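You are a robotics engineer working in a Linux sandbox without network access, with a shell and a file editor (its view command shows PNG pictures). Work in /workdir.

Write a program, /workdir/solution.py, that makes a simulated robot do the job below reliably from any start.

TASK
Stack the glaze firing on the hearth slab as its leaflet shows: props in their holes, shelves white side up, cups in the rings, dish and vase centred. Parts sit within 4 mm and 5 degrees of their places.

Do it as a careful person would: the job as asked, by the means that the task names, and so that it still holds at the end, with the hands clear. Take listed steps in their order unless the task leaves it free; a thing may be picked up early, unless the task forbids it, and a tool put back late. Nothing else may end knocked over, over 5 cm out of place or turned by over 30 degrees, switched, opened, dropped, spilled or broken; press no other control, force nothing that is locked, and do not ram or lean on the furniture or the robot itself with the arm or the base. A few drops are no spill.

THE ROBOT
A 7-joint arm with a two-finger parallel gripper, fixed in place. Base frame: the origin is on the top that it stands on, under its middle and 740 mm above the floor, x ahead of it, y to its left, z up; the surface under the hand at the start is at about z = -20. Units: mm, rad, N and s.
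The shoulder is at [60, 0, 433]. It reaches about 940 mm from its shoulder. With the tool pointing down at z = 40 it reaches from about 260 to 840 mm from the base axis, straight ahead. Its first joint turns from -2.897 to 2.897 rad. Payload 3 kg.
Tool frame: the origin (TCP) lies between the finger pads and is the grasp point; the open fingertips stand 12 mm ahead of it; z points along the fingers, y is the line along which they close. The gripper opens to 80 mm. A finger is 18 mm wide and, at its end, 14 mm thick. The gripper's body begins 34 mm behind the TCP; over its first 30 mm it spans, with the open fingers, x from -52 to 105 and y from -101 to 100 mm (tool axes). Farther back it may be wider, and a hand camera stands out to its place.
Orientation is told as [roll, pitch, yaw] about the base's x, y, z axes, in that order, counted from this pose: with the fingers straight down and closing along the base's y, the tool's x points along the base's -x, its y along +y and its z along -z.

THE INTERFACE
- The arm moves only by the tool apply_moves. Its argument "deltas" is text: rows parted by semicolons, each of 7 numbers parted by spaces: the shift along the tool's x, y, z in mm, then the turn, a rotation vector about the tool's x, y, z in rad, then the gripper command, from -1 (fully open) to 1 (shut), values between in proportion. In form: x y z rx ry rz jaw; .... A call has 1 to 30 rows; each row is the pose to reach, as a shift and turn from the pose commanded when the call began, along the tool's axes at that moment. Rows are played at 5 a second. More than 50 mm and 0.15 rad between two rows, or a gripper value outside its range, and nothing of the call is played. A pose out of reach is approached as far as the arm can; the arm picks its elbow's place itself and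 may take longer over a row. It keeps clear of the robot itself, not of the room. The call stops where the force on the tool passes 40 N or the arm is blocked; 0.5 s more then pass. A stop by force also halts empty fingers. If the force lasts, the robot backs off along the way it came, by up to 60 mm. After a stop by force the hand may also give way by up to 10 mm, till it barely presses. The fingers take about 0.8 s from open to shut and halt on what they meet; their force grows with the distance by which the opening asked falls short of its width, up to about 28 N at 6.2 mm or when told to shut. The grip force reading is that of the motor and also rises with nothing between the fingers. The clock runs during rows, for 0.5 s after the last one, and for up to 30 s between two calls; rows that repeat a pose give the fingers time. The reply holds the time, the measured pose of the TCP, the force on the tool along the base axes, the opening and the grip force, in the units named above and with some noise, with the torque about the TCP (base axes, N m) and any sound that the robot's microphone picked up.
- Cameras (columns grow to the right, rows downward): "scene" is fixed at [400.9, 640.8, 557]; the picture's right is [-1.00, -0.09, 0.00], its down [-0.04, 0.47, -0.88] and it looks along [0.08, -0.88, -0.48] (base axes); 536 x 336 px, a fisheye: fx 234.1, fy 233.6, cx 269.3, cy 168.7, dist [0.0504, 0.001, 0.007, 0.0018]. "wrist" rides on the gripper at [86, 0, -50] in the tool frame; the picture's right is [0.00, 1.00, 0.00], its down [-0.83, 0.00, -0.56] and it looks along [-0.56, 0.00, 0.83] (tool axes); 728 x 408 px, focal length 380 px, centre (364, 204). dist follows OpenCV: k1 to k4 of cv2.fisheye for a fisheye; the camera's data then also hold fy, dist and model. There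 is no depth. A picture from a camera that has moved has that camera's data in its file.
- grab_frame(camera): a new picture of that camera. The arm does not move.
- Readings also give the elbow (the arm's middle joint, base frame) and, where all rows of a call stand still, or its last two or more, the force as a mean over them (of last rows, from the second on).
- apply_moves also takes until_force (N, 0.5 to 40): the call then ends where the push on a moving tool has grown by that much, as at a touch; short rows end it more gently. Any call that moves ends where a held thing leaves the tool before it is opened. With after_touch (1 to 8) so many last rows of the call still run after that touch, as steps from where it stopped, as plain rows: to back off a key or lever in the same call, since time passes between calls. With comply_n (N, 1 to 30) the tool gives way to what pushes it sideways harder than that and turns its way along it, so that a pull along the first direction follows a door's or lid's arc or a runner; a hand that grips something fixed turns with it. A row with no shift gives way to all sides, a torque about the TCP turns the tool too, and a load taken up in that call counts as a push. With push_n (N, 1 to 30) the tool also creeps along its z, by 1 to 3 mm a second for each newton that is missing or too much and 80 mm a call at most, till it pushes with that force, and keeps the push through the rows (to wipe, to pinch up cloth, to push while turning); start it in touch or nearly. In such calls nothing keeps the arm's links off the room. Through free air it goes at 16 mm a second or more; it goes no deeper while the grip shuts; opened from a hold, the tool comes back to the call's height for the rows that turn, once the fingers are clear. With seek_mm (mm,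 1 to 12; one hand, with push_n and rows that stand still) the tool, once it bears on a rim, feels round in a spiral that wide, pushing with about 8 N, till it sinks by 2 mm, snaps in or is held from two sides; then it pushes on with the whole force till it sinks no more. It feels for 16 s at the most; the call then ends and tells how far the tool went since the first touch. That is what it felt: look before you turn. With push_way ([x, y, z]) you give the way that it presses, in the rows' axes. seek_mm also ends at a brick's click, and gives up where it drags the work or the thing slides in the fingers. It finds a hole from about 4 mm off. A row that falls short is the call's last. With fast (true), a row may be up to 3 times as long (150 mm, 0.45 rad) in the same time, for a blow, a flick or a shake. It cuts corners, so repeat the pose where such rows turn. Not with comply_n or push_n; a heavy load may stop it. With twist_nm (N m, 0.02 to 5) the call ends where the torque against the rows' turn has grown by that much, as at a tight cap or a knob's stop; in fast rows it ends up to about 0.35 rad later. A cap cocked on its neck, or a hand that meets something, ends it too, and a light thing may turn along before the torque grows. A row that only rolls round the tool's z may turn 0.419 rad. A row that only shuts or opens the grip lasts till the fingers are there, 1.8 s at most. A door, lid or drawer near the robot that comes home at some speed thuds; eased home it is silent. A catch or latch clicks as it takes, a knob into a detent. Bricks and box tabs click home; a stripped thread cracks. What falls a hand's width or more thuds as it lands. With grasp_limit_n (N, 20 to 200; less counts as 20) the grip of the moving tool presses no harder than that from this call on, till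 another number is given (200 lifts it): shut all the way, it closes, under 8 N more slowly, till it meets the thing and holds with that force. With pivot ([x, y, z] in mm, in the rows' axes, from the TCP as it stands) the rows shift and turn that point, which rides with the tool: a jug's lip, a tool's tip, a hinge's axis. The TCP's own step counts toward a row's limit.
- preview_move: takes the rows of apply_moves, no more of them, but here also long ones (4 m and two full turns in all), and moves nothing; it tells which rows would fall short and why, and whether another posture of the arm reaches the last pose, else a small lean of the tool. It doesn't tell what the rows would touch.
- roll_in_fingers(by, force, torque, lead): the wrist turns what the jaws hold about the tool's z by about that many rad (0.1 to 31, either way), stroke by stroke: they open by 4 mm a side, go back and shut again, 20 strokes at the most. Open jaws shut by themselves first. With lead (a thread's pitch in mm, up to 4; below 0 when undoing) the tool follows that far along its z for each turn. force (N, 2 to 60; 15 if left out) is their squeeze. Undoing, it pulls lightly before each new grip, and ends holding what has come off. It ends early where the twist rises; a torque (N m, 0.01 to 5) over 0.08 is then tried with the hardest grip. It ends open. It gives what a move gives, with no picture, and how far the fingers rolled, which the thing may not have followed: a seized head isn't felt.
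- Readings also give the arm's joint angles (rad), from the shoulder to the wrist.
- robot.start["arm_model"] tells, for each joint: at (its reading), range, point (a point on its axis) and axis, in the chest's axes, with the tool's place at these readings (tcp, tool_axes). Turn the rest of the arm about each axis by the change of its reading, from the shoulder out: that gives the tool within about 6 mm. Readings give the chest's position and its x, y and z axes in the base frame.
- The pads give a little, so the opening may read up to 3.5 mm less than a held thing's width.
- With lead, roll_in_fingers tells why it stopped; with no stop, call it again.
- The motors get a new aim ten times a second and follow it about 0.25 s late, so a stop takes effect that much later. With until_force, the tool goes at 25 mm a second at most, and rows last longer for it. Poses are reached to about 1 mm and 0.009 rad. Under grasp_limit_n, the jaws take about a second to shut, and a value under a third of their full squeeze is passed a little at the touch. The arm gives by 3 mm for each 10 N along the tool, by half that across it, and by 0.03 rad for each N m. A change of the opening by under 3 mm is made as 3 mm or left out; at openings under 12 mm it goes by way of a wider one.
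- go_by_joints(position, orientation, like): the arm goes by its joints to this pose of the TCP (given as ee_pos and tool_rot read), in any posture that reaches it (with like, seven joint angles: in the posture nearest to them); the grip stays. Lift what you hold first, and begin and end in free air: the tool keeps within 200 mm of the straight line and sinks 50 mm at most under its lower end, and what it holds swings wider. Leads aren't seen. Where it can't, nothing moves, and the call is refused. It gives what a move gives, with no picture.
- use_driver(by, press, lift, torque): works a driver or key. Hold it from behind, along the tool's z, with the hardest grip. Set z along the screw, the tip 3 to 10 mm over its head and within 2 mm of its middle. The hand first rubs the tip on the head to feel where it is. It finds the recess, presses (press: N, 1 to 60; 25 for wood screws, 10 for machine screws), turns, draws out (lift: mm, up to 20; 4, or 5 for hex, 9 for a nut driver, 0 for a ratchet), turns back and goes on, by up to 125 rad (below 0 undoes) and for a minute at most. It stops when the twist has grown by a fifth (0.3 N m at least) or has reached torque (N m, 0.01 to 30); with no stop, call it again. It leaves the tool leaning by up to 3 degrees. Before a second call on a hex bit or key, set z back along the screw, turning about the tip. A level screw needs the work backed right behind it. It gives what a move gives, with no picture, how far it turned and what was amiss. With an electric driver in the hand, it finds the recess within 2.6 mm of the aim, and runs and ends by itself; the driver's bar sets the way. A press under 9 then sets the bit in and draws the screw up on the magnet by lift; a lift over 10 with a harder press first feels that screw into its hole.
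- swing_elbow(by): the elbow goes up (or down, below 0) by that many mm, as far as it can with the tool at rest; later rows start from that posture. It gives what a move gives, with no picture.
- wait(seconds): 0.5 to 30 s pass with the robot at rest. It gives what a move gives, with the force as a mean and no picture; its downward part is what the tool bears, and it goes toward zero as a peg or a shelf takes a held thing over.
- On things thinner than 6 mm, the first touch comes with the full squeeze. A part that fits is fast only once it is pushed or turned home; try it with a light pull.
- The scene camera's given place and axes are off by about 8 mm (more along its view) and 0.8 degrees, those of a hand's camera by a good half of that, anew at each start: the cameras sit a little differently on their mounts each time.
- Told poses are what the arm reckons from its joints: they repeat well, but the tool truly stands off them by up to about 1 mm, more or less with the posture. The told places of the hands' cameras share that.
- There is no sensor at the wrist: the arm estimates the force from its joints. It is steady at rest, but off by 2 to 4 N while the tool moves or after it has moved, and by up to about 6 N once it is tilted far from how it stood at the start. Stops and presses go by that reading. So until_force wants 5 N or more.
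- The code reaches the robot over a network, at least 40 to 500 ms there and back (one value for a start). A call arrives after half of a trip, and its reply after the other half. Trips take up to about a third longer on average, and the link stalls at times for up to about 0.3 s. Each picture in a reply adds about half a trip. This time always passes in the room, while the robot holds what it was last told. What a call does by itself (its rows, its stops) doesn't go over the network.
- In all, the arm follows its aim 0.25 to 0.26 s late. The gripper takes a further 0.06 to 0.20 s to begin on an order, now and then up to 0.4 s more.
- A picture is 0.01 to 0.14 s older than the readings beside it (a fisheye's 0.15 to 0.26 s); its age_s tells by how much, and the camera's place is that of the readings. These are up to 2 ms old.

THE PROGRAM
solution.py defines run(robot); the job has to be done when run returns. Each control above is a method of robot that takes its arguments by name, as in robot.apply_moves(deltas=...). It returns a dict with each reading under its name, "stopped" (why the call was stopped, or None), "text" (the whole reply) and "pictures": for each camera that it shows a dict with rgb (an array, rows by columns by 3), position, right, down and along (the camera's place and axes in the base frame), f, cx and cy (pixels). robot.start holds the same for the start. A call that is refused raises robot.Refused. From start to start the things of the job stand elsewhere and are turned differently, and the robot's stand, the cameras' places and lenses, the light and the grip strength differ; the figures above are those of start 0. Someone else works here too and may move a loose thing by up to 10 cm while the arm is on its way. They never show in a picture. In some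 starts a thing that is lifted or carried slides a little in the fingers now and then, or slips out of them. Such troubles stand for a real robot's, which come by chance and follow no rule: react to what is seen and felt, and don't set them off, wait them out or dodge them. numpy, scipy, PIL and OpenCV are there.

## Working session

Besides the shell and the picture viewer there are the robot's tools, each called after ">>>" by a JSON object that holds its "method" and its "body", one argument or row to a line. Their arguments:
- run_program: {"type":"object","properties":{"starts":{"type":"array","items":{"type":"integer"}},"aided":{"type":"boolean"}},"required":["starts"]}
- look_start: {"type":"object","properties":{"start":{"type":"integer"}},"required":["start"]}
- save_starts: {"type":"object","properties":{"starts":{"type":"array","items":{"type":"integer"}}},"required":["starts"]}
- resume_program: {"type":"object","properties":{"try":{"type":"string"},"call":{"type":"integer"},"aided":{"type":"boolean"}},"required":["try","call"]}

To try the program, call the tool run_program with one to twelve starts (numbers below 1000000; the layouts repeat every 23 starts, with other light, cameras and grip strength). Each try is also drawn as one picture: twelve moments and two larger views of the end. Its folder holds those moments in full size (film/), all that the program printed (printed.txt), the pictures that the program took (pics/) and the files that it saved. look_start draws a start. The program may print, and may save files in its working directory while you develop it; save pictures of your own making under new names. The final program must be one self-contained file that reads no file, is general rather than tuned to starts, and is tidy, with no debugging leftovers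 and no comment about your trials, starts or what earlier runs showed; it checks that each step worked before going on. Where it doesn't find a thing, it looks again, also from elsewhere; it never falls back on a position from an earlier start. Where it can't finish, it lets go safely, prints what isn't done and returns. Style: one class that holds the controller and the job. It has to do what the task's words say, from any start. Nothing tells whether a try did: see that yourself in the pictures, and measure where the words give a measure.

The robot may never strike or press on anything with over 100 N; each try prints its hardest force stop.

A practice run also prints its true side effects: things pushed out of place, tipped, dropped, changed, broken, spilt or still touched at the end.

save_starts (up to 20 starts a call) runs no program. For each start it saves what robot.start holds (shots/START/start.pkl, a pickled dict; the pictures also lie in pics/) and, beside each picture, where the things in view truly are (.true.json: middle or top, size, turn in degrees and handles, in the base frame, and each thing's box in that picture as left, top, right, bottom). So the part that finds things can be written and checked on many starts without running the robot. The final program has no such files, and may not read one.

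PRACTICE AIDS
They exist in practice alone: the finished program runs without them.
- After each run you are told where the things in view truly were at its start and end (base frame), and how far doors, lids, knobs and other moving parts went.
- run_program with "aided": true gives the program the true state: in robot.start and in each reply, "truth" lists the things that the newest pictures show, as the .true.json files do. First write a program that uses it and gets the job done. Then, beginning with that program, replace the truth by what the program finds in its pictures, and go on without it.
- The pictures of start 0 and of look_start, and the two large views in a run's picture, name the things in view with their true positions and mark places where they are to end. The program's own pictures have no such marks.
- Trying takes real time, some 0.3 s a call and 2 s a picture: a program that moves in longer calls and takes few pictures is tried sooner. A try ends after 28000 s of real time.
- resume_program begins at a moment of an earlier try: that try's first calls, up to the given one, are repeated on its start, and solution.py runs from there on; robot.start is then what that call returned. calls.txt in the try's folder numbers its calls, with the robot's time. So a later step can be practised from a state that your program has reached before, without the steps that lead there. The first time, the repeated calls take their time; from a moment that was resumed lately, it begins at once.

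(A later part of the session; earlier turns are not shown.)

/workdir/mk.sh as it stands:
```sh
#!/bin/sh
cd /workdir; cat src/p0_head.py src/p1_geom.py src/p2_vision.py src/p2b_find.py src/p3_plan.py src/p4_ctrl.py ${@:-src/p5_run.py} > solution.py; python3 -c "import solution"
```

```bash
cd /workdir; cat src/p3_plan.py
```

```text
# ---------------------------------------------------------------- grasps and ways

GRIP_DEPTHS = {"tall": (14, 22, 32), "short": (13, 20), "cup": (16, 10, 5, 25, 33), "dish": (6, 10), "vase": (7, 50)}
SLACK, STAND_OFF = 13.0, 70.0


def gripping(point, along, closing, short_by=0.0):
    return body("tool", point - short_by * along, np.column_stack([np.cross(closing, along), closing, along]))


@functools.lru_cache(None)
def grips(kind):
    """The ways to hold a part, best first: the tool in the part's axes, the width held and a cost."""
    found = []
    if kind == "shelf":
        corners = SHELF_FLAT / 0.866 * heading(np.arange(30, 360, 60) * DEG)
        for angle, side in itertools.product(np.radians([128, 135, 143, 150, 158, 165, 172, 180]), (1, -1)):
            edge = SHELF_FLAT / np.cos((angle + 30 * DEG) % (60 * DEG) - 30 * DEG)
            tool = gripping((edge - 22) * heading(angle), -heading(angle), side * UP)
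            rays = to_local(tool, corners) - CAMERA_AT
            corner_shows = (unit(rays[np.argmin(norm(rays))]) @ CAMERA_AXES[:, 2]) > np.cos(21 * DEG)
            found.append(Record(tool=tool, width=2 * SHELF_HALF, cost=2 * abs(angle - 160 * DEG) + 2.2 * ~corner_shows))
        return sorted(found, key=lambda grip: grip.cost)
    part = body(kind, np.zeros(3), np.eye(3))
    pad = np.array([(x, 0, z) for x in np.linspace(-9, 9, 7) for z in np.linspace(-9, 12, 15)])
    for depth, lean, short_by, side in itertools.product(
            GRIP_DEPTHS[kind], np.radians(np.arange(0, 141, 10)), (0, 4, 7), (1, -1)):
        if kind == "cup" and depth > HALF[kind] and lean < 95 * DEG:
            continue
        along = -np.array([np.sin(lean), 0, np.cos(lean)])
        tool = gripping((HALF[kind] - depth) * UP, along, np.array([0.0, side, 0]), short_by)
        x, _, z = to_world(tool, pad).T
        width = 2 * np.sqrt(np.max((radius_at(kind, z) ** 2 - x ** 2) * (z < HALF[kind])))
        ways = backed(tool, np.linspace(0, 40, 6)[:, None])
        if gap(ways.pos, ways.R, hand_balls(width + SLACK), [part]).min() > 3:
            spare = depth - short_by * np.cos(lean) - PEG * (kind in PROPS)
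            cost = 0.8 * lean + 0.02 * short_by ** 2 * np.sin(lean) + 0.12 * max(8 - spare, 0) + 0.01 * short_by
            if spare > -1:
                found.append(Record(tool=tool, width=width, cost=cost))
    return sorted(found, key=lambda grip: grip.cost)


def turned_copies(thing, both_ends=False):
    """The poses in which a part looks the same."""
    turns = rot(2, np.arange(0, 360, 120 if thing.kind == "shelf" else 10) * DEG)
    if both_ends and thing.kind in PROPS:
        turns = np.concatenate([turns, rot(0, np.pi) @ turns])
    return body(thing.kind, np.tile(thing.pos, (len(turns), 1)), thing.R @ turns)


def tools_on(copies, grip):
    return body("tool", copies.pos + copies.R @ grip.tool.pos, copies.R @ grip.tool.R)


def tipped_shelves(goal, grip, tip):
    """A shelf's poses with its far hole on the peg and the held side raised, as the wide hand may need."""
    poses = []
    for R in turned_copies(goal).R:
        near = unit(R @ grip.tool.pos)
        pivot = min(to_world(goal, HOLES - SHELF_HALF * UP), key=lambda hole: hole @ near) - 13.5 * near
        tipping = turn(np.cross(near, UP) * tip)
        poses.append((pivot + tipping @ (goal.pos - pivot), tipping @ R))
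    return body("shelf", *zip(*poses))


def way_out(part, obstacles):
    """The shift that lifts a part off its place, as nearly straight up as its neighbours allow."""
    if part.kind == "shelf":
        normal = part.R[:, 2]
        return 70 * unit(UP - normal * normal[2]) if abs(normal[2]) < 0.7 else 45 * UP
    ways = np.vstack([UP] + [unit(UP + k * heading(np.arange(12) * 30 * DEG)) for k in (0.4, 1.0)])
    steps = np.array([10, 25, 40, 55])[:, None, None]
    gaps = gap(steps * ways, np.eye(3), np.pad(skin(part), ((0, 0), (0, 1))), obstacles)
    return 55 * ways[np.argmax(np.minimum(gaps / [[4], [8], [10], [10]], 1).min(0) + 1.2 * ways[:, 2])]


def crowding(tools, width, opening, lift, obstacles):
    """A cost for how near the hand comes to things as it backs off open or lifts shut; inf at a touch."""
    back = backed(tools, np.array([0, 15, 32, 50, STAND_OFF])[:, None, None])
    up = shifted(tools, np.array([0.3, 0.65, 1])[:, None, None] * lift)
    cost = 0
    for fixed, least, ample in ((True, 2.0, 6.0), (False, 2.0, 11.0)):
        things = [thing for thing in obstacles if (thing.kind == "block") == fixed]
        room = np.minimum(gap(back.pos, tools.R, hand_balls(opening), things).min(0),
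                          gap(up.pos, tools.R, hand_balls(width), things).min(0))
        cost = cost + np.where(room < least, np.inf, 3 * (np.maximum(ample - room, 0) / (ample - least)) ** 2)
    return cost


def strain(q):
    """A cost for postures near a joint's end, at full stretch or with the elbow far aside."""
    room = np.minimum(q - JOINT_LOW, JOINT_HIGH - q)
    return ((np.maximum(0.3 - room, 0) ** 2).sum(-1) * 12 + 8 * np.maximum(0.95 - q[..., 3], 0) ** 2
            + 0.5 * q[..., 2] ** 2 + 3 * np.maximum(0.3 - q[..., 1], 0) * np.abs(q[..., 2]))


def ranked_postures(tool, near, obstacles):
    """The postures for a pose that keep the arm clear, and their costs, best first."""
    q = postures(tool)
    q = q[q[:, 3] > STRETCHED]
    if not len(q):
        return q, np.zeros(0)
    room = arm_gap(q, obstacles)
    cost = strain(q) + 0.2 * norm(q - near) + 2 * (np.maximum(30 - room, 0) / 24) ** 2
    order = [i for i in np.argsort(cost) if room[i] > 6]
    return q[order], cost[order]


def best_stand(copies, grip, opening, lift, near, obstacles, limit, extra=0.0):
    """The cheapest way for the hand to be at one of a part's poses, with its postures there."""
    tools = tools_on(copies, grip)
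    flange = norm(tools.pos - WRIST[2] * tools.R[..., 2] - SHOULDER)
    costs = extra + 0.6 * tilt_of(-tools.R[..., 2]) ** 2 * (copies.kind != "shelf")
    chosen = np.flatnonzero((tools.R[:, 2, 2] < 0.1) & (flange < 806) & (costs < limit))
    if len(chosen):
        chosen = chosen[gap(tools.pos[chosen], tools.R[chosen], hand_balls(opening), obstacles) >= 2]
    if not len(chosen):
        return None
    tools = body("tool", tools.pos[chosen], tools.R[chosen])
    costs = costs[chosen] + crowding(tools, grip.width, opening, lift, obstacles)
    best = None
    for i in np.argsort(costs):
        if costs[i] >= limit:
            break
        tool = body("tool", tools.pos[i], tools.R[i])
        for q, cost in list(zip(*ranked_postures(tool, near, obstacles)))[:12:4]:
            if costs[i] + cost >= limit:
                break
            ends = [follow(q, backed(tool, STAND_OFF)), follow(q, shifted(tool, lift))]
            if all(end is not None for end in ends) and arm_gap(np.array(ends), obstacles).min() > 6:
                limit = costs[i] + cost
                best = Record(tool=tool, q=q, q_back=ends[0], q_up=ends[1], lift=lift, opening=opening,
                              cost=limit, part=body(copies.kind, copies.pos[chosen[i]], copies.R[chosen[i]]))
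    return best


def plan_take(part, grip, lift, near, obstacles, limit=np.inf):
    if part.kind == "shelf":
        return plan_put(part, grip, near, obstacles, limit)
    return best_stand(turned_copies(part, both_ends=True), grip, grip.width + SLACK, lift, near, obstacles, limit)


def plan_put(goal, grip, near, obstacles, limit=np.inf):
    if goal.kind != "shelf":
        return best_stand(turned_copies(goal), grip, grip.width + 10, 45 * UP, near, obstacles, limit)
    if goal.R[2, 2] < 0.99:
        obstacles = [thing for thing in obstacles if thing.kind != "block" or thing.name != "rack"]
        return best_stand(turned_copies(goal), grip, grip.width + SLACK, way_out(goal, []), near, obstacles, limit)
    best = None
    for tip in np.radians([0, 2, 4, 6, 7.5, 9, 11]):
        opening = grip.width + 8 + 4 * SHELF_FLAT * np.sin(tip)
        best = best_stand(tipped_shelves(goal, grip, tip), grip, opening, 35 * UP, near, obstacles,
                          best.cost if best else limit, 14 * tip) or best
    return best


def plan_move(part, goal, near, obstacles, limit=np.inf):
    """The cheapest grip with which a part can be both taken and set at a goal, or None."""
    lift, best = way_out(part, obstacles), None
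    for grip in grips(part.kind):
        if grip.cost >= limit:
            break
        take = plan_take(part, grip, lift, near, obstacles, limit - grip.cost)
        put = take and plan_put(goal, grip, take.q, obstacles, limit - grip.cost - take.cost)
        if put:
            best = Record(part=part, goal=goal, grip=grip, take=take, put=put, cost=grip.cost + take.cost + put.cost)
            limit = best.cost - 0.15
    return best


def resting_places(kind, board, obstacles):
    """A round part's poses at the roomiest spots on the board: those standing, and those lying."""
    xs, ys = np.arange(-360, 361, 15.0), np.arange(-110, 111, 15.0)
    spots = to_world(board, np.stack(np.broadcast_arrays(xs, ys[:, None], BOARD_Z), -1).reshape(-1, 3))
    room = np.min([distance(thing, spots + 8 * UP) for thing in obstacles
                   if thing.kind != "block" or thing.name not in ("table", "board")], 0)
    merit = np.where(room > HALF[kind] + 12, np.minimum(room, 90) - 0.2 * norm(spots - SHOULDER), -np.inf)
    yaws = np.arange(0, 360, 30) * DEG if kind != "dish" else []
    standing, lying = [], []
    while np.isfinite(merit.max()) and len(standing) < 6:
        spot = spots[merit.argmax()]
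        merit[norm(spots - spot) < 80] = -np.inf
        standing.append(body(kind, spot + HALF[kind] * UP, np.eye(3)))
        lying += [body(kind, spot + PROFILES[kind][:, 0].max() * UP, frame_along(heading(yaw))) for yaw in yaws]
    return standing, lying


def onward_grips(kind, goals, near, obstacles):
    """The grips with which a part can be set at one of the goals, each with the cost of that."""
    found = []
    for grip in grips(kind):
        cost = 8.0
        for goal in goals:
            put = plan_put(goal, grip, near, obstacles, cost)
            cost = put.cost if put else cost
        if cost < 8:
            found.append((grip, grip.cost + cost))
    return sorted(found, key=lambda entry: entry[1])


def plan_detour(part, goals, board, near, obstacles, limit=18.0):
    """A move to a place on the board from which a part can go on to one of the goals, if any are given.

    The part is stood up if that serves. If not it is laid down: a prop for the goals, a pot for being stood up.
    """
    lift, best = way_out(part, obstacles), None
    takes = [(grip, plan_take(part, grip, lift, near, obstacles, 9)) for grip in grips(part.kind)]
    takes = sorted((entry for entry in takes if entry[1]), key=lambda entry: entry[0].cost + entry[1].cost)
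    if not takes:
        return None
    standing, lying = resting_places(part.kind, board, obstacles if goals else obstacles + [part])
    for poses, aims in (standing, goals), (lying, goals if part.kind in PROPS or not goals else standing[:3]):
        onwards = onward_grips(part.kind, aims, near, obstacles)
        for tried, pose in enumerate(poses):
            if best and best.cost < 6 + 0.2 * tried:
                return best
            if np.all(np.less(pose_error(part, pose), (25, 20 * DEG))):
                continue
            onward = np.inf if goals else 0.0
            spare = limit - takes[0][0].cost - takes[0][1].cost
            for grip, cost in onwards:
                take = plan_take(pose, grip, 55 * UP, near, obstacles, min(onward, spare) - cost)
                onward = take.cost + cost if take else onward
            for grip, take in takes if poses is standing else takes[:10]:
                put = plan_put(pose, grip, take.q, obstacles, limit - onward - grip.cost - take.cost)
                if put:
                    limit = onward + grip.cost + take.cost + put.cost
                    best = Record(part=part, goal=pose, grip=grip, take=take, put=put, cost=limit)
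        if best and part.kind not in PROPS:
            break
    return best


def in_the_way(goal, parts):
    """The loose parts that a part would meet as it comes down to a goal, or that a shelf there would bury."""
    if goal.kind == "shelf":
        return [part for part in parts if norm((part.pos - goal.pos)[:2]) < 105 and part.pos[2] > SLAB_Z]
    way = np.vstack([skin(goal), skin(goal) + 40 * UP])
    return [part for part in parts if distance(part, way).min() < 4]


def choose_move(goals, parts, fixed, board, near):
    """The next move: a part to one of the goals, by way of the board if need be, or a neighbour out of its way.

    Lying parts go first, since they leave the hand the least choice.
    """
    def without(part, things):
        return [thing for thing in things if thing is not part]

    kind, options = goals[0].kind, []
    suited = sorted((part for part in parts if part.kind == kind),
                    key=lambda part: (abs(part.R[2, 2]) > 0.95, norm(part.pos - goals[0].pos)))
    for part in suited:
        obstacles, move = fixed + without(part, parts), None
        free = [goal for goal in goals if not in_the_way(goal, without(part, parts))]
        for goal in free:
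            move = plan_move(part, goal, near, obstacles, move.cost - 0.3 if move else 12) or move
        if free and kind != "shelf" and (not move or move.cost > 7):
            move = plan_detour(part, free, board, near, obstacles, move.cost - 1.5 if move else 18) or move
        if move and move.take.cost < 2.5 and kind != "shelf":
            return move
        options += [move] if move else []
    if options:
        return min(options, key=lambda move: move.take.cost + 0.5 * move.cost)
    neighbours = sorted(((distance(part, other.pos), i) for part in suited for i, other in enumerate(parts)
                         if other is not part), key=lambda entry: entry[0])
    for part in [part for goal in goals for part in in_the_way(goal, parts)] + [parts[i] for d, i in neighbours if d < 120]:
        move = part.kind != "shelf" and plan_detour(part, [], board, near, fixed + without(part, parts))
        if move:
            return move
    return None


def route(start, goal, cover, obstacles, ceiling):
    """Postures that lead by straight joint motions to a goal, soon rising over the ceiling; or None."""
    ends = np.array([start, goal])
    end_tools = tool_at(ends)

    def rooms(q, tools):
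        return np.array([gap(tools.pos, tools.R, cover, obstacles), arm_gap(q, obstacles),
                         gap(tools.pos, tools.R, cover, [ceiling])])

    def clear(a, b, ease):
        q = np.linspace(a, b, int(np.abs(a - b).max() / 0.035) + 3)
        tools = tool_at(q)
        way = np.minimum(norm(tools.pos[:, None] - end_tools.pos), 300 * norm(q[:, None] - ends) - 3)
        wanted = (end_rooms[:, None] - 2 + np.array([0.12, 0.05, 0.3])[:, None, None] * way * ease).min(2)
        return (rooms(q, tools) > np.minimum(wanted, np.array([[28], [16], [10]]) * ease)).all()

    end_rooms = rooms(ends, end_tools)
    end_rooms -= 0.2 * np.abs(end_rooms)
    if clear(start, goal, 1.0):
        return [goal]
    random = np.random.default_rng(0)
    detours = [([0.5], [k]) for k in range(1, 9)] + [([0.08, 0.92], ks) for ks in itertools.product(range(9), repeat=2)]
    detours.sort(key=lambda detour: np.mean(detour[1]) + 0.3 * len(detour[1]))
    for stray, (shares, lifts) in itertools.product((0, 0.1, 0.2, 0.35, 0.5), detours):
        vias = start + np.outer(shares, goal - start) + random.normal(0, stray, (len(shares), 7))
        vias[:, 1] -= 0.07 * np.array(lifts)
        way = [start, *vias, goal]
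        if within_limits(vias).all() and all(clear(a, b, 1 - 1.5 * stray) for a, b in zip(way, way[1:])):
            return way[1:]
    return None


def viewpoints(target, direction, reach, wide, near, cover, obstacles):
    """Postures from which the camera sees a target about as asked, best first.

    The camera is to look along a direction from so far off, with the picture's long side
    along the direction `wide` if one is given.
    """
    random, count = np.random.default_rng(1), 2500
    spread = random.uniform(0.2, 1, (count, 1))
    ray = unit(unit(np.array(direction, float)) + random.normal(0, 0.3, (count, 3)) * spread)
    far = reach * np.exp(random.normal(0, 0.2, (count, 1)) * spread)
    side = random.normal(size=(count, 3))
    if wide is not None:
        side = 0.4 * spread * side + np.outer(random.choice([-1, 1], count), wide)
    down = unit(np.cross(ray, side))
    aside = random.normal(0, 0.12, (count, 3)) * spread * [1, 1.5, 0]
    R = np.stack([np.cross(down, ray), down, ray], -1) @ turn(aside - [0.06, 0, 0]) @ CAMERA_AXES.T
    pos = target - far * ray - R @ CAMERA_AT
    costs = (4 * norm(ray - unit(np.array(direction, float))) + 3 * np.abs(np.log(far[:, 0] / reach))
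             + 2 * norm(aside) + 0.5 * (1 + R[:, 2, 2]))
    if wide is not None:
        costs += 2 * np.abs(down @ wide)
    costs[(norm(pos - WRIST[2] * R[..., 2] - SHOULDER) > 795) | (gap(pos, R, cover, obstacles) < 25)] = np.inf
    found = []
    for i in np.argsort(costs)[:np.isfinite(costs).sum()]:
        q, cost = ranked_postures(body("tool", pos[i], R[i]), near, obstacles)
        if len(q):
            found.append((costs[i] + 0.6 * cost[0] + 0.15 * norm(q[0] - near), q[0]))
        if len(found) >= 25:
            break
    return [q for _, q in sorted(found, key=lambda entry: entry[0])]
```

```bash
cd /workdir; sed -n 1,270p src/p4_ctrl.py
```

```text
# ---------------------------------------------------------------- the controller and the job

# The leaflet's steps: the kind of part, its tier, the places on that tier and their height over the slab.
CENTRE = np.zeros((1, 3))
LEAFLET = [("tall", 0, HOLES, 35.0), ("cup", 0, RINGS, 20.5), ("shelf", 0, CENTRE, 75.0),
           ("short", 1, HOLES, 102.5), ("dish", 1, CENTRE, 95.0), ("shelf", 1, CENTRE, 130.0),
           ("vase", 2, CENTRE, 176.0)]

# Views in the board's frame: a target, the way to look, the distance and the axis that lies across the picture.
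SLAB_VIEWS = [((0, 0, 17), (-0.6, -0.2, -1), 260, 1), ((0, 0, 17), (0, -0.6, -1), 220, 0),
              ((0, 0, 17), (0.6, 0, -1), 240, 1), ((0, 0, 17), (0, 0.5, -1), 200, 0)]
BENCH_VIEWS = ([((x, 45, 0), (0, 0.3, -1), 360, 0) for x in (-340, -120, 100, 370)]
               + [((340, -80, 0), (-0.3, 0, -1), 330, 1), ((230, 30, 0), (0.7, 0, -1), 320, 1)]
               + [((x, -115, 0), (0, 0.1, -1), 360, 0) for x in (340, 130, -100, -330)]
               + [((x, -35, 0), (0, -0.35, -1), 360, 0) for x in (-330, -100, 130, 340)])
NOOK_VIEWS = ([((400, y, 0), (-0.35, 0, -1), 330, 1) for y in (-100, 100)]
              + [((x, 110, 0), (0.45, 0, -1), 330, 1) for x in (260, 60, -140, -340)]
              + [((x, -40, 0), (-0.5, 0, -1), 380, 1) for x in (-400, -200, 0, 200)])
SAFE_Z, PARTS_TOP, SEATED, MOVES, SETBACKS = 350.0, 85.0, 2.4, 40, 14


def name_of(thing):
    return thing.kind + " prop" * (thing.kind in PROPS)


class Setback(Exception):
    """A step did not work; the job goes on after a fresh look at the spot named."""

    def __init__(self, why, spot=None):
        super().__init__(why)
        self.spot = spot


class Stuck(Exception):
    """The job cannot go on."""


class KilnStacker:
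    def __init__(self, robot):
        self.robot = robot
        self.opening, self.load, self.held_width, self.hung = 80.0, None, 0.0, UP
        self.board = self.slab = self.reference = None
        self.mount = np.zeros(7)
        self.parts = []
        self.steps = [Record(kind=kind, tier=tier, spot=spot, height=height, part=None)
                      for kind, tier, spots, height in LEAFLET for spot in spots]
        self.note(robot.start)
        self.camera_drift = told_tool(robot.start["pictures"]["wrist"]).pos - self.tool.pos

    # ------------------------------------------------------------ what is known

    def note(self, reply):
        self.q = np.array(reply["joint angles"], float)
        self.tool = body("tool", reply["ee_pos"], Rotation.from_euler("xyz", reply["tool_rot"]).as_matrix() @ TOOL_DOWN)
        self.width, self.stopped = reply["gripper_width"], reply.get("stopped")

    def placed(self):
        return [step.part for step in self.steps if step.part]

    def fixed(self):
        return furniture(self.board, self.slab) + self.placed()

    def obstacles(self, but=None):
        return [thing for thing in self.fixed() + self.parts if thing is not but]

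    def cover(self):
        return hand_balls(self.width, self.load)

    def ceiling(self):
        """The space in which loose parts may stand."""
        return block(self.board, [-480, -260, -60], [500, 180, PARTS_TOP])

    def support(self, tier):
        return ([self.slab] + [step.part for step in self.steps if step.kind == "shelf"])[tier]

    def goal_of(self, step):
        support = self.support(step.tier)
        R = rot(2, np.arctan2(support.R[1, 0], support.R[0, 0]))
        return body(step.kind, [*(support.pos + R @ step.spot)[:2], SLAB_Z + step.height], R)

    def open_steps(self):
        """The places of the first of the leaflet's steps that is not done."""
        undone = [step for step in self.steps if not step.part]
        return [step for step in undone if (step.kind, step.tier) == (undone[0].kind, undone[0].tier)]

    def top_steps(self):
        """The steps that are done and not covered by a shelf."""
        done = [step for step in self.steps if step.part]
        covered = [step.tier for step in done if step.kind == "shelf"]
        return [step for step in done if step.tier not in covered or (step.kind, step.tier) == ("shelf", covered[-1])]

    def missing(self):
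        known = [part.kind for part in self.placed() + self.parts]
        return {kind: count - known.count(kind) for kind, count in COUNTS.items() if count > known.count(kind)}

    # ------------------------------------------------------------ moving

    def moved(self, reply):
        """Takes in a motion's reply, and tells of a load that has left the fingers."""
        self.note(reply)
        if self.load and self.width < self.held_width - 6:
            name, self.load = name_of(self.load), None
            raise Setback(f"the {name} slipped out of the fingers", self.tool.pos * [1, 1, 0])

    def play(self, rows, **options):
        """Plays rows of a pose and an opening."""
        text = []
        for pose, opening in rows:
            step = relative(self.tool, pose)
            text.append(" ".join(f"{value:.4f}" for value in (*step.pos, *turn_of(step.R), 1 - opening / 40)))
        self.opening = rows[-1][1]
        self.moved(self.robot.apply_moves(deltas=";".join(text), **options))

    def glide(self, *poses, step=20.0, **options):
        """Moves the tool through poses along straight lines; False if it was stopped."""
        rows, last = [], self.tool
        for pose in poses:
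            twist = turn_of(last.R.T @ pose.R)
            count = int(max(norm(pose.pos - last.pos) / step, norm(twist) / 0.08)) + 1
            rows += [(body("tool", last.pos + share * (pose.pos - last.pos), last.R @ turn(share * twist)),
                      self.opening) for share in np.linspace(0, 1, count + 1)[1:]]
            last = pose
        for first in range(0, len(rows), 30):
            self.play(rows[first:first + 30], **options)
            if self.stopped:
                return False
        return True

    def set_fingers(self, *openings):
        self.play([(self.tool, float(np.clip(opening, 0, 80))) for opening in openings])

    def swing(self, goal, depth=0):
        """One straight motion of the joints, in halves where the arm would not go it at once."""
        tools = tool_at(np.linspace(self.q, goal, 9))
        straight = np.linspace(tools.pos[0], tools.pos[-1], 9)
        if norm(tools.pos - straight).max() < 120 and tools.pos[:, 2].min() > straight[:, 2].min() - 35:
            try:
                orientation = Rotation.from_matrix(tools.R[-1] @ TOOL_DOWN).as_euler("xyz")
                self.moved(self.robot.go_by_joints(position=tools.pos[-1].tolist(), orientation=orientation.tolist(),
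                                                   like=goal.tolist()))
                return not self.stopped and np.abs(self.q - goal).max() < 0.35
            except self.robot.Refused:
                if depth > 2:
                    return self.glide(*[body("tool", p, R) for p, R in zip(tools.pos[1:], tools.R[1:])])
        return self.swing((self.q + goal) / 2, depth + 1) and self.swing(goal, depth + 1)

    def travel(self, goal):
        """Goes to a posture by a way that keeps clear of everything known; False if it doesn't get there."""
        if np.abs(goal - self.q).max() < 0.02:
            return True
        way = route(self.q, goal, self.cover(), self.obstacles(), self.ceiling())
        return way is not None and all(self.swing(q) for q in way)

    def rise(self):
        """Lifts the hand over the parts, if that is free."""
        up = shifted(self.tool, np.linspace(0, 1, 6)[:, None] * np.clip(220 - self.tool.pos[2], 0, 120) * UP)
        room = gap(up.pos, up.R, self.cover(), self.obstacles())
        if room.min() >= min(room[0] - 1, 8) and norm(up.pos[-1] - up.pos[0]) > 5:
            self.glide(body("tool", up.pos[-1], up.R), until_force=15)

    # ------------------------------------------------------------ looking

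    def picture(self, told=None):
        if told is None:
            self.moved(self.robot.wait(seconds=0.5))
            told = self.robot.grab_frame(camera="wrist")["pictures"]["wrist"]
        return develop(Record(rgb=told["rgb"], tool=shifted(told_tool(told), -self.camera_drift), width=self.width,
                              f=told["f"], centre=np.array([told["cx"], told["cy"]]) - 0.5))

    def look_from(self, spots):
        """Pictures of places, each given in the board's frame by a target, a direction and a distance."""
        if self.opening < 75:
            self.set_fingers(80)
        views = []
        for target, direction, reach, wide in spots:
            options = viewpoints(to_world(self.board, target), self.board.R @ direction, reach,
                                 None if wide is None else self.board.R[:, wide], self.q, self.cover(),
                                 self.obstacles() + [self.ceiling()])
            if any(self.travel(q) for q in options[:3]):
                views.append(self.picture())
        return views

    def look_round(self, spot, reach=290):
        """Pictures of a spot from three sides."""
        directions = 0.5 * heading(np.arctan2(spot[1], spot[0]) + np.radians([-85, 0, 85])) - UP
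        return self.look_from([(to_local(self.board, spot), d @ self.board.R, reach, None) for d in directions])

    def find_slab(self):
        """Looks round from a safe height till the slab shows."""
        found = spot_slab(self.picture(self.robot.start["pictures"]["wrist"]), self.mount)
        self.glide(shifted(self.tool, max(SAFE_Z - self.tool.pos[2], 0) * UP), step=40)
        first = last = np.arctan2(self.tool.pos[1], self.tool.pos[0])
        yaw = 0.0
        for radius, aside in itertools.product((400, 520), np.radians([0, 35, -35, 70, -70, 110, -110])):
            if found:
                break
            bearing = np.clip(first + aside, -1.6, 2.4)
            shares = np.linspace(0, 1, int(abs(bearing - last) / 0.3) + 2)[1:]
            self.glide(*[body("tool", radius * heading(last + share * (bearing - last)) + SAFE_Z * UP,
                              rot(2, yaw + share * (bearing - yaw)) @ TOOL_DOWN) for share in shares], step=45)
            last = yaw = bearing
            found = spot_slab(self.picture(), self.mount)
        if not found:
            raise Stuck("the hearth slab is nowhere in sight")
        self.slab, self.board = found, body("board", found.pos * [1, 1, 0], found.R)

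    def calibrate(self):
        """Measures the camera's mount on the slab; gives the pictures taken, which show the whole bench."""
        for _ in range(3):
            self.parts = racked_shelves(self.board)
            close = self.look_from(SLAB_VIEWS)
            slab = next(filter(None, (spot_slab(view, self.mount) for view in close[::-1])), self.slab)
            rough = fit(slab, close, self.mount, [], (10, 10, 0.05, 0.001, 0.001, 0.003), (12, 8, 5, 3),
                        mount_slack=(8, 8, 10, 0.003, 0.003, 0.003, 0.3))
            self.slab, self.board = rough.thing, body("board", rough.thing.pos * [1, 1, 0], rough.thing.R)
            views = self.look_from(BENCH_VIEWS)
            fine = fit(rough.thing, close + views, rough.mount, self.parts, (10, 10, 0.05, 0.001, 0.001, 0.03),
                       (6, 4, 2.5, 1.5, 1), mount_slack=(8, 8, 10, 0.012, 0.012, 0.012, 2))
            if fine.share > 0.7:
                self.slab, self.mount, self.parts = fine.thing, fine.mount, []
                self.board = body("board", self.slab.pos * [1, 1, 0], self.slab.R)
                self.reference = slab_shade(close + views, self.mount, self.fixed())
                return views
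        raise Stuck("the camera could not be calibrated on the slab")

    def match(self, thing, views, slack):
        """A known thing's fit to pictures, within a slack about its known pose."""
        others = [other for other in self.obstacles(thing)
                  if thing is not self.slab or other.kind != "block" or other.name != "slab"]
        others += [carried(views[0].tool, self.load)] if self.load else []
        return fit(thing, views, self.mount, others, slack, (4, 2.5, 1.5))

    def stands(self, thing, views):
        """Whether pictures show a known thing in its known place; None if they show too little of it."""
        views = close_to(thing, views)
        rise = 2 if thing.kind == "shelf" and len(views) > 1 else 0.2
        result = self.match(thing, views, (2, 2, rise, 0.015, 0.015, 0.02))
        return None if result.count < 40 else bool(result.share > 0.55 and in_place(result.thing, thing))

    def aligned(self, view):
        """A picture with its place corrected by the slab, where that shows."""
        result = self.match(self.slab, [view], (2, 2, 0.1, 0.0005, 0.0005, 0.002))
        if result.count < 18 or result.share < 0.8 or not close_to(self.slab, [view]):
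            return view
        return Record(**{**vars(view), "tool": shifted(view.tool, self.slab.pos - result.thing.pos)})

    def check_slab(self, views):
        """Follows the slab, if it has been shifted."""
        if self.stands(self.slab, views) is not False:
            return
        guesses = [self.slab, *filter(None, (spot_slab(view, self.mount) for view in views))]
        others = self.placed() + self.parts
        result = max((fit(guess, views, self.mount, others, (8, 8, 0.05, 0.001, 0.001, 0.06), (12, 8, 4, 2.5, 1.5))
                      for guess in guesses), key=lambda entry: entry.met.sum())
        if result.count > 60 and result.share > 0.65:
            self.slab = result.thing

    def remeasure(self, part, views):
        """A part as pictures show it now: as it was if they agree or show too little of it, None if it has gone."""
        if part.sure and self.stands(part, views) is not False:
            return part
        others, views = self.obstacles(part), close_to(part, views)
        if part.kind == "shelf":
            result = refind_shelf(part, views, self.mount, others)
        else:
            result = best_fit([part], views, self.mount, others, part.kind)
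        if result.count < 40:
            return doubted(part)
        if result.share < 0.55:
```

```bash
cd /workdir; sed -n 271,530p src/p4_ctrl.py; cat src/p5_run.py; cat tmp/dev_lib.py tmp/dev_run.py
```

```text
            return None
        return measured(result, others) if len(result.edges) > 1 else doubted(part)

    def take_stock(self, views):
        """Brings what is known of the slab, the stack and the loose parts up to date with new pictures."""
        self.check_slab(views)
        views = [self.aligned(view) for view in views]
        for step in self.top_steps():
            if step.part and self.stands(step.part, views) is False:
                for other in self.steps:
                    if other.part and (other is step or (step.kind == "shelf" and other.tier > step.tier)):
                        self.parts.append(doubted(other.part))
                        other.part = None
        for part in list(self.parts):
            now = self.remeasure(part, views)
            self.parts = [other for other in self.parts if other is not part] + ([now] if now else [])
        if "shelf" in self.missing():
            self.parts += find_shelves(views, self.mount, self.obstacles(), self.reference, self.board,
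                                       self.missing()["shelf"])
        if set(self.missing()) - {"shelf"}:
            self.parts += find_parts(views, self.mount, self.obstacles(), self.reference,
                                     search_places(self.board, self.obstacles()), self.missing())
        for step in self.steps:
            if not step.part and self.support(step.tier):
                step.part = next((part for part in self.parts if part.sure and in_place(part, self.goal_of(step))),
                                 None)
                self.parts = [part for part in self.parts if part is not step.part]

    def search(self, views):
        """Takes stock, and looks again from elsewhere for parts that are missing or were poorly seen."""
        self.take_stock(views)
        for spots in (NOOK_VIEWS, BENCH_VIEWS) if len(views) > 6 else (BENCH_VIEWS, NOOK_VIEWS):
            if self.missing():
                self.take_stock(self.look_from(spots))
        for spot in [part.pos for part in self.parts if not part.sure]:
            if any(not part.sure and norm(part.pos - spot) < 20 for part in self.parts):
                self.take_stock(self.look_round(spot))

    # ------------------------------------------------------------ handling

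    def sighted_shift(self, part):
        """How far a part that is about to be taken lies from where it is expected; None if it isn't there."""
        result = self.match(part, [self.picture()], (1, 1, 0.1, 0.005, 0.005, 0.005))
        shift = result.thing.pos - part.pos
        if result.count < 15:
            return np.zeros(3)
        return shift if result.share > 0.45 and norm(shift) < 4 else None

    def take(self, move):
        """Grasps a part and lifts it off its place."""
        stand, part, name = move.take, move.part, name_of(move.part)
        self.set_fingers(stand.opening)
        if not self.travel(stand.q_back):
            raise Setback(f"the arm did not get to the {name}", part.pos)
        shift = self.sighted_shift(part)
        if shift is None:
            raise Setback(f"the {name} is not where it was", part.pos)
        tool = shifted(stand.tool, shift * (part.kind != "shelf"))
        if not self.glide(backed(tool, STAND_OFF - 10), tool, step=6, until_force=14):
            trouble = f"the hand met something on its way to the {name}"
        elif self.sighted_shift(part) is None:
            trouble = f"the {name} is not between the fingers"
        else:
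            slowly = np.arange(stand.opening - 4, move.grip.width, -4) if stand.opening > move.grip.width + 30 else []
            self.set_fingers(*slowly, 0)
            trouble = None if -5 < self.width - move.grip.width < 3 else f"the fingers did not close well on the {name}"
        if trouble:
            self.set_fingers(stand.opening)
            self.glide(backed(tool, STAND_OFF))
            raise Setback(trouble, part.pos)
        self.parts = [other for other in self.parts if other is not part]
        self.load = relative(self.tool, shifted(stand.part, tool.pos - stand.tool.pos))
        self.load.pos[1] = 0.0  # the fingers centre what they close on
        self.held_width, self.hung = self.width, -self.tool.R[2]
        self.glide(shifted(tool, 0.2 * stand.lift), step=4)
        self.glide(shifted(tool, stand.lift), step=14)

    def check_load(self, view):
        """Measures how the load sits in the fingers, where it may have slid."""
        seen = carried(view.tool, self.load), view, self.mount, self.obstacles()
        if self.load.kind == "shelf":
            self.load = relative(view.tool, fit_held_shelf(*seen, self.hung))
        else:
            self.load = relative(view.tool, fit_held(*seen, (self.hung, -view.tool.R[2])))

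    def stack_shift(self, view, spot):
        """How far a spot on top of the stack seems to lie off its known place; None if the stack isn't there."""
        things = [step.part for step in self.top_steps() if step.kind in ("shelf", *PROPS)]
        things += [] if any(thing.kind == "shelf" for thing in things) else [self.slab]
        fits = [(thing, self.match(thing, [view], (1, 1, 0.2, 0.001, 0.001, 0.008))) for thing in things]
        fits = [(thing, result) for thing, result in fits if result.count >= 15]
        if sum(result.count for _, result in fits) > 80 and max(result.share for _, result in fits) < 0.35:
            return None
        total, weights = np.zeros(3), 10.0
        for thing, result in fits:
            shift = to_world(result.thing, to_local(thing, spot)) - spot
            weight = result.met.sum() * (result.share > 0.6) * (norm(shift) < 3.5)
            total, weights = total + weight * shift, weights + weight
        return total * [1, 1, 0] / weights * (1 if self.load.kind in ("shelf", *PROPS) else 0.5)

    def touch_down(self, tool, way):
        """Lowers the load from just above till it touches; gives how far short of the tool's pose that was."""
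        self.glide(shifted(tool, 7 * way), shifted(tool, -1.5 * way), step=1.5, until_force=8)
        return (self.tool.pos - tool.pos) @ way

    def feel_for_hole(self, tool, early):
        """Sets a prop down at spots along the way it may have slid, till its peg sinks; False if it never does."""
        along, best = unit(np.cross(tool.R[:, 1], UP)), tool
        for offset in (4.5, -4.5, 9, -9):
            self.glide(shifted(self.tool, 5 * UP), step=5)
            spot = shifted(tool, offset * along + max(early - 6, 0) * UP)
            self.glide(shifted(spot, 10 * UP), step=5, until_force=10)
            height = self.touch_down(spot, UP) + max(early - 6, 0)
            if height < max(SEATED, early - 2.8):
                return True
            if height > early + 2.8:
                self.glide(shifted(self.tool, 5 * UP), shifted(best, (height + 5) * UP), step=5)
                return self.touch_down(shifted(best, early * UP), UP) < 1.5
        return False

    def lower(self, stand, onto_stack):
        """Brings the load down on its place, by sight and then by touch; tells what kept it from there, or None."""
        if not self.travel(stand.q_up):
            return "way"
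        way, kind = unit(stand.lift), self.load.kind
        for high in (True, False):
            view = self.picture()
            self.check_load(view)
            shift = self.stack_shift(view, stand.part.pos) if onto_stack else np.zeros(3)
            tool = carried(shifted(stand.part, 0 if shift is None else shift), inverse(self.load, "tool"))
            if shift is None:
                trouble = "stack"
            elif norm(tool.pos - stand.tool.pos) > 7 or norm(turn_of(tool.R @ stand.tool.R.T)) > 0.1:
                trouble = "grip"
            elif high:
                free = self.glide(shifted(tool, 0.8 * stand.lift), shifted(tool, 10 * way), step=6, until_force=12)
                trouble = None if free else "touch"
            else:
                early = self.touch_down(tool, way)
                seated = (early < SEATED or self.feel_for_hole(tool, early)) if onto_stack and kind in PROPS else early < 7
                trouble = None if seated else "touch"
            if trouble:
                self.glide(shifted(self.tool, max((stand.tool.pos + stand.lift - self.tool.pos) @ way, 0) * way), step=10)
                return trouble
        return None

    def release(self, opening):
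        """Opens the fingers, slowly where the load sinks with them, and backs away."""
        steps = np.arange(self.width + 3.5, opening - 2, 3.5) if self.load.kind == "shelf" else []
        self.load = None
        self.set_fingers(*steps, opening)
        tool = self.tool
        self.glide(backed(tool, 20), step=8)
        self.glide(backed(tool, STAND_OFF))

    def stand_for(self, place):
        """How to set the load down at a place, as it now sits in the fingers."""
        grip = Record(tool=inverse(self.load, "tool"), width=self.held_width)
        return plan_put(place, grip, self.q, self.obstacles())

    def put(self, move, onto_stack):
        """Sets the load at its goal; where that fails, somewhere from where it can be taken anew."""
        stand, goal = move.put, move.goal
        for _ in range(4):
            trouble = self.lower(stand, onto_stack)
            if not trouble:
                return self.release(stand.opening)
            stand = trouble != "stack" and self.stand_for(goal)
            if not stand:
                break
        if goal.kind == "shelf":
            askew = [body("shelf", goal.pos + PEG * UP, rot(2, angle * DEG) @ goal.R) for angle in (7, -7, 14, -14)]
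            places = askew * (trouble != "stack") + [move.part]
        else:
            places = [move.part, *itertools.chain(*resting_places(goal.kind, self.board, self.obstacles()))]
        for place in places:
            stand = self.stand_for(place)
            if stand and not self.lower(stand, False):
                self.release(stand.opening)
                self.parts.append(doubted(place))
                raise Setback(f"the {name_of(goal)} would not go to its place", goal.pos)
        raise Stuck(f"there is no way to set the {name_of(goal)} down")

    def confirm(self, step):
        """Whether one picture shows a part in its place, and its neighbours still in theirs."""
        views = [self.aligned(self.picture())]
        return self.stands(step.part, views) and all(self.stands(other.part, views) is not False
                                                     for other in self.top_steps() if other is not step)

    def let_go(self):
        """Lowers what the hand still holds till it touches, and leaves it there."""
        self.glide(shifted(self.tool, -300 * UP), step=5, until_force=8)
        self.release(self.width + 20)

    # ------------------------------------------------------------ the job

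    def inspect_stack(self):
        top = max([SLAB_Z] + [part.pos[2] for part in self.placed()])
        self.search(self.look_round(np.r_[self.slab.pos[:2], top], 270))

    def advance(self):
        """Makes one move toward the next of the leaflet's steps."""
        steps = self.open_steps()
        goals = [self.goal_of(step) for step in steps]
        move = choose_move(goals, self.parts, self.fixed(), self.board, self.q)
        if not move:
            spot = next((part.pos for part in self.parts if part.kind == steps[0].kind), None)
            raise Setback(f"there is no way to bring a {name_of(steps[0])} to its place", spot)
        step = next((step for step, goal in zip(steps, goals) if goal is move.goal), None)
        self.take(move)
        self.put(move, step is not None)
        part = doubted(move.goal)
        if not step:
            self.parts.append(part)
            return self.search(self.look_round(part.pos))
        step.part = part
        following = self.open_steps()
        if part.kind == "shelf" or not following or following[0].kind == "shelf" or not self.confirm(step):
            self.inspect_stack()

    def stack(self):
        self.find_slab()
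        self.search(self.calibrate())
        setbacks, doubt = 0, None
        for _ in range(MOVES):
            try:
                if doubt:
                    self.rise()
                    self.search(self.look_from(BENCH_VIEWS) if doubt.spot is None else self.look_round(doubt.spot, 320))
                    doubt = None
                if not self.open_steps():
                    return
                self.advance()
            except Setback as setback:
                print(f"Looking again: {setback}.")
                setbacks, doubt = setbacks + 1, setback
                if setbacks > SETBACKS:
                    break
        raise Stuck("too many tries went wrong")

    def run(self):
        try:
            self.stack()
            print("The firing is stacked.")
        except (Stuck, self.robot.Refused) as reason:
            undone = [name_of(step) for step in self.steps if not step.part]
            print(f"Stopped: {reason}. Not in place: {', '.join(undone)}.")
            with contextlib.suppress(Setback, self.robot.Refused):
                if self.load:
                    self.let_go()


def run(robot):
    KilnStacker(robot).run()

import pickle,time,os,traceback
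np.set_printoptions(precision=2,suppress=True,linewidth=200)
LOG=open('log.txt','w')
def log(*a):
    print(*a,file=LOG,flush=True)
def tkind(t):
    n=t['name']
    if n=='kiln shelf': return 'shelf'
    if n=='hearth slab': return 'slab'
    if 'prop' in n: return n.split()[0]
    if 'glazed' in n: return n.split()[-1]
class Spy:
    def __init__(s,r): s.r=r;s.start=r.start;s.Refused=r.Refused;s.last=r.start;s.truth=r.start.get('truth');s.calls=0
    def done(s,name,o,extra=''):
        s.calls+=1;s.last=o
        log('      #%d t%.1f %s'%(s.calls,o['t'],name),np.array(o['ee_pos']),'w%.1f'%o['gripper_width'],'F',np.array(o['ft_force']),o.get('stopped') or '',extra,o.get('sound') or '');return o
    def go_by_joints(s,**k):
        try: o=s.r.go_by_joints(**k);return s.done('joints',o,'dq%.2f'%np.abs(np.array(o['joint angles'])-k['like']).max())
        except s.r.Refused as e: log('      REFUSED',np.array(s.last['joint angles']),np.array(k['like']),str(e)[:150]);raise
    def apply_moves(s,**k): return s.done('moves%d'%(k['deltas'].count(';')+1),s.r.apply_moves(**k))
    def wait(s,**k): return s.done('wait',s.r.wait(**k))
    def grab_frame(s,**k):
        o=s.r.grab_frame(**k);s.calls+=1;s.truth=o.get('truth');return o
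def show(x):
    if isinstance(x,Record) and hasattr(x,'pos'): return '%s%s%s'%(x.kind,np.round(x.pos,1),np.round(x.R[:,2],2))
    if isinstance(x,Record) and hasattr(x,'grip'): return 'move %s -> %s cost %.1f lean %.0f'%(show(x.part),show(x.goal),x.cost,np.degrees(tilt_of(-x.grip.tool.R[:,2])))
    if isinstance(x,Record) and hasattr(x,'share'): return 'fit %s n%d s%.2f'%(show(x.thing),x.count,x.share)
    if isinstance(x,Record) and hasattr(x,'rgb'): return 'v%d'%x.n
    if isinstance(x,Record) and hasattr(x,'q_back'): return 'stand %s q%s open%.0f'%(show(x.tool),x.q,x.opening)
    if isinstance(x,Record): return 'rec'
    if isinstance(x,(list,tuple)) and x and isinstance(x[0],Record): return '['+' '.join(map(show,x))+']'
    if isinstance(x,(list,tuple)) and len(x)>3: return '[..%d]'%len(x)
    return str(x).replace('\n','')[:80]
class Dev(KilnStacker):
    n=0;depth=0;k=0
    def picture(s,told=None):
        v=super().picture(told)
        pickle.dump(dict(rgb=v.rgb,pos=v.tool.pos,R=v.tool.R,width=v.width,truth=s.robot.truth,t=s.robot.last['t'],f=v.f,state=s.state()),open('v%03d.pkl'%s.n,'wb'));v.n=s.n;s.n+=1
        log('      pic v%d'%v.n)
        return v
    def state(s): return {k:v for k,v in s.__dict__.items() if k not in('robot','depth')}
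    def err(s,p):
        T=[t for t in s.robot.truth or [] if tkind(t)==p.kind]
        if not T: return '?'
        t=min(T,key=lambda t:norm(np.array(t['centre'])-p.pos));d=p.pos-t['centre']
        return str(np.round(d,1))+'t%d'%t['tilt'] if norm(d)<40 else '?'
    def advance(s):
        pickle.dump(s.state(),open('state%d.pkl'%s.robot.calls,'wb'));log('STATE',s.robot.calls,'cpu %.0f'%time.process_time())
        if s.robot.calls>800: raise Stuck('dev limit')
        super().advance()
    def take_stock(s,views):
        super().take_stock(views)
        log('   stock slab',show(s.slab),'placed',[(p.kind,s.err(p)) for p in s.placed()],'missing',s.missing())
        for p in s.parts: log('     ',show(p),'s%.2f'%getattr(p,'share',0),getattr(p,'sure',None),s.err(p))
    def check_load(s,view):
        a=s.load;r=super().check_load(view)
        if s.load: log('   load',show(s.load),'change',np.round(pose_error(a,s.load),3),'err',s.err(carried(view.tool,s.load)))
        return r
def traced(name):
    f=getattr(Dev,name)
    def g(s,*a,**k):
        log(' '*s.depth+'>',name,*map(show,a));s.depth+=1
        try: r=f(s,*a,**k)
        except Exception as e: log(' '*s.depth+'!',name,repr(e));raise
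        finally: s.depth-=1
        if r is not None: log(' '*s.depth+'<',name,show(r))
        return r
    setattr(Dev,name,g)
for name in 'touch_down feel_for_hole find_slab calibrate look_round search sighted_shift take stack_shift lower release put confirm let_go inspect_stack rise'.split():
    if hasattr(Dev,name): traced(name)
def traced_fn(name):
    f=globals()[name]
    def g(*a,**k):
        t=time.process_time();r=f(*a,**k);log('    .',name,show(r),'%.1fs'%(time.process_time()-t));return r
    globals()[name]=g
for name in 'choose_move fit_held fit_held_shelf'.split(): traced_fn(name)
_m=Dev.match
def _match(s,thing,*a,**k):
    r=_m(s,thing,*a,**k)
    if r.count: log('    . match',thing.kind,np.round(r.thing.pos-thing.pos,1),'n%d s%.2f'%(r.count,r.share),s.err(r.thing))
    return r
Dev.match=_match


def run(robot):
    k=Dev(Spy(robot))
    try: k.run()
    except Exception:
        log(traceback.format_exc());print(traceback.format_exc()[-600:])
    print('t',k.robot.last['t'],'calls',k.robot.calls,'cpu %.0f'%time.process_time())
```

```bash
cd /workdir; ./mk.sh; awk 'length>120{print FILENAME": "FNR": "length}' src/*.py; cat tmp/ed.py; cat tmp/lg.sh; python3 -m pyflakes solution.py 2>&1 | head; ls runs | tail -15; cat tmp/t54.py; cat tmp/t23.py
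```

```text
src/p2_vision.py: 111: 122
src/p2_vision.py: 132: 123
src/p2_vision.py: 139: 128
src/p2_vision.py: 145: 123
src/p2_vision.py: 228: 121
src/p2_vision.py: 251: 123
src/p2b_find.py: 110: 121
src/p2b_find.py: 292: 123
src/p3_plan.py: 268: 124
src/p4_ctrl.py: 410: 123
src/p4_ctrl.py: 413: 122
def sub(p,*pairs):
    s=open('/workdir/'+p).read()
    for a,b in pairs:
        assert s.count(a)==1,(p,a,s.count(a))
        s=s.replace(a,b)
    open('/workdir/'+p,'w').write(s)
def between(p,a,b,new):
    s=open('/workdir/'+p).read();i=s.index(a);j=s.index(b,i)
    open('/workdir/'+p,'w').write(s[:i]+new+s[j:])
#!/bin/sh
# usage: lg.sh run start : compact outline
grep -n -E "choose_move|^ *! |STATE|stock|< (lower|confirm)|REFUSED" runs/$1_start$2/log.txt | sed -e 's/np.float[0-9]*//g' | cut -c1-${3:-200}
python3.13: No module named pyflakes
018_start44
018_start45
018_start46
019_start33
019_start44
019_start47
019_start48
019_start50
019_start53
019_start54
019_start55
019_start57
019_start58
019_start59
019_start61
# where do parts lie, relative to the board and to the robot, in the 23 layouts
from world import *
rows=[]
for s in range(23):
    b,sl,P=layout(s);F=[body(*f) for f in pickle.load(open(f'/workdir/tmp/found{s}.pkl','rb'))]
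    F+=[p for p in P if not any(norm(p.pos-f.pos)<10 for f in F)]
    rows.append((s,b,sl,F))
    print(s,b.pos[:2].round(),' '.join('%s%s%s'%(p.kind[0],tuple(int(x) for x in to_local(b,p.pos)[:2]),'' if abs(p.R[2,2])>.98 else '/%d'%(tilt_of(p.R[:,2])/DEG)) for p in F if p.kind!='shelf').replace(', ',','),'max r%.0f'%max(norm(p.pos[:2]) for p in F))
pickle.dump([(s,vars(b),vars(sl),[vars(p) for p in F]) for s,b,sl,F in rows],open('tmp/layouts.pkl','wb'))
from world import *
q0=np.array([0.6,0.4,0,2.0,0,0.7,0.6])
def desc(b,pl): return '%s %s lean%.0f d%s c%.1f(t%.1f p%.1f) tooltilt %.0f/%.0f'%(pl.part.kind,to_local(b,pl.part.pos).round(),tilt_of(-pl.grip.tool.R[:,2])/DEG,pl.grip.tool.pos.round(),pl.cost,pl.take.cost,pl.put.cost,tilt_of(-pl.take.tool.R[:,2])/DEG,tilt_of(-pl.put.tool.R[:,2])/DEG)
for s in map(int,sys.argv[1:]):
    b,sl,P=layout(s);F=[body(*f) for f in pickle.load(open(f'/workdir/tmp/found{s}.pkl','rb'))]
    F+=[p for p in P if not any(norm(p.pos-f.pos)<10 for f in F)];done=[];t=time.time();print('==',s);costs=[];G=goals(sl);q=q0
    for it in range(22):
        if not G: break
        gs=list(itertools.takewhile(lambda g:g.kind==G[0].kind,G));t1=time.time()
        best=choose_move(gs,F,furniture(b,sl)+done,b,q)
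        if not best: print('    NO PLAN',gs[0].kind,[to_local(b,p.pos).round() for p in F if p.kind==gs[0].kind]);done+=gs;G=G[len(gs):];continue
        F=[f for f in F if f is not best.part];q=best.put.q
        if any(best.goal is g for g in gs):
            done.append(best.goal);G=[g for g in G if g is not best.goal];costs.append('%.1f'%best.cost)
            if best.cost>5 and best.goal.kind!='shelf': print('   ',desc(b,best))
            if best.goal.kind=='shelf': costs[-1]+='/%.0f/%.1f/y%.0f'%(tilt_of(best.put.part.R[:,2])/DEG,best.grip.cost,to_local(b,best.part.pos)[1])
        else:
            F.append(best.goal);print('    detour',desc(b,best),'to',to_local(b,best.goal.pos).round(),relative(b,best.goal).R[:,2],'%.0fs'%(time.time()-t1))
    print('    ',*costs,'%.0fs'%(time.time()-t),flush=True)
```

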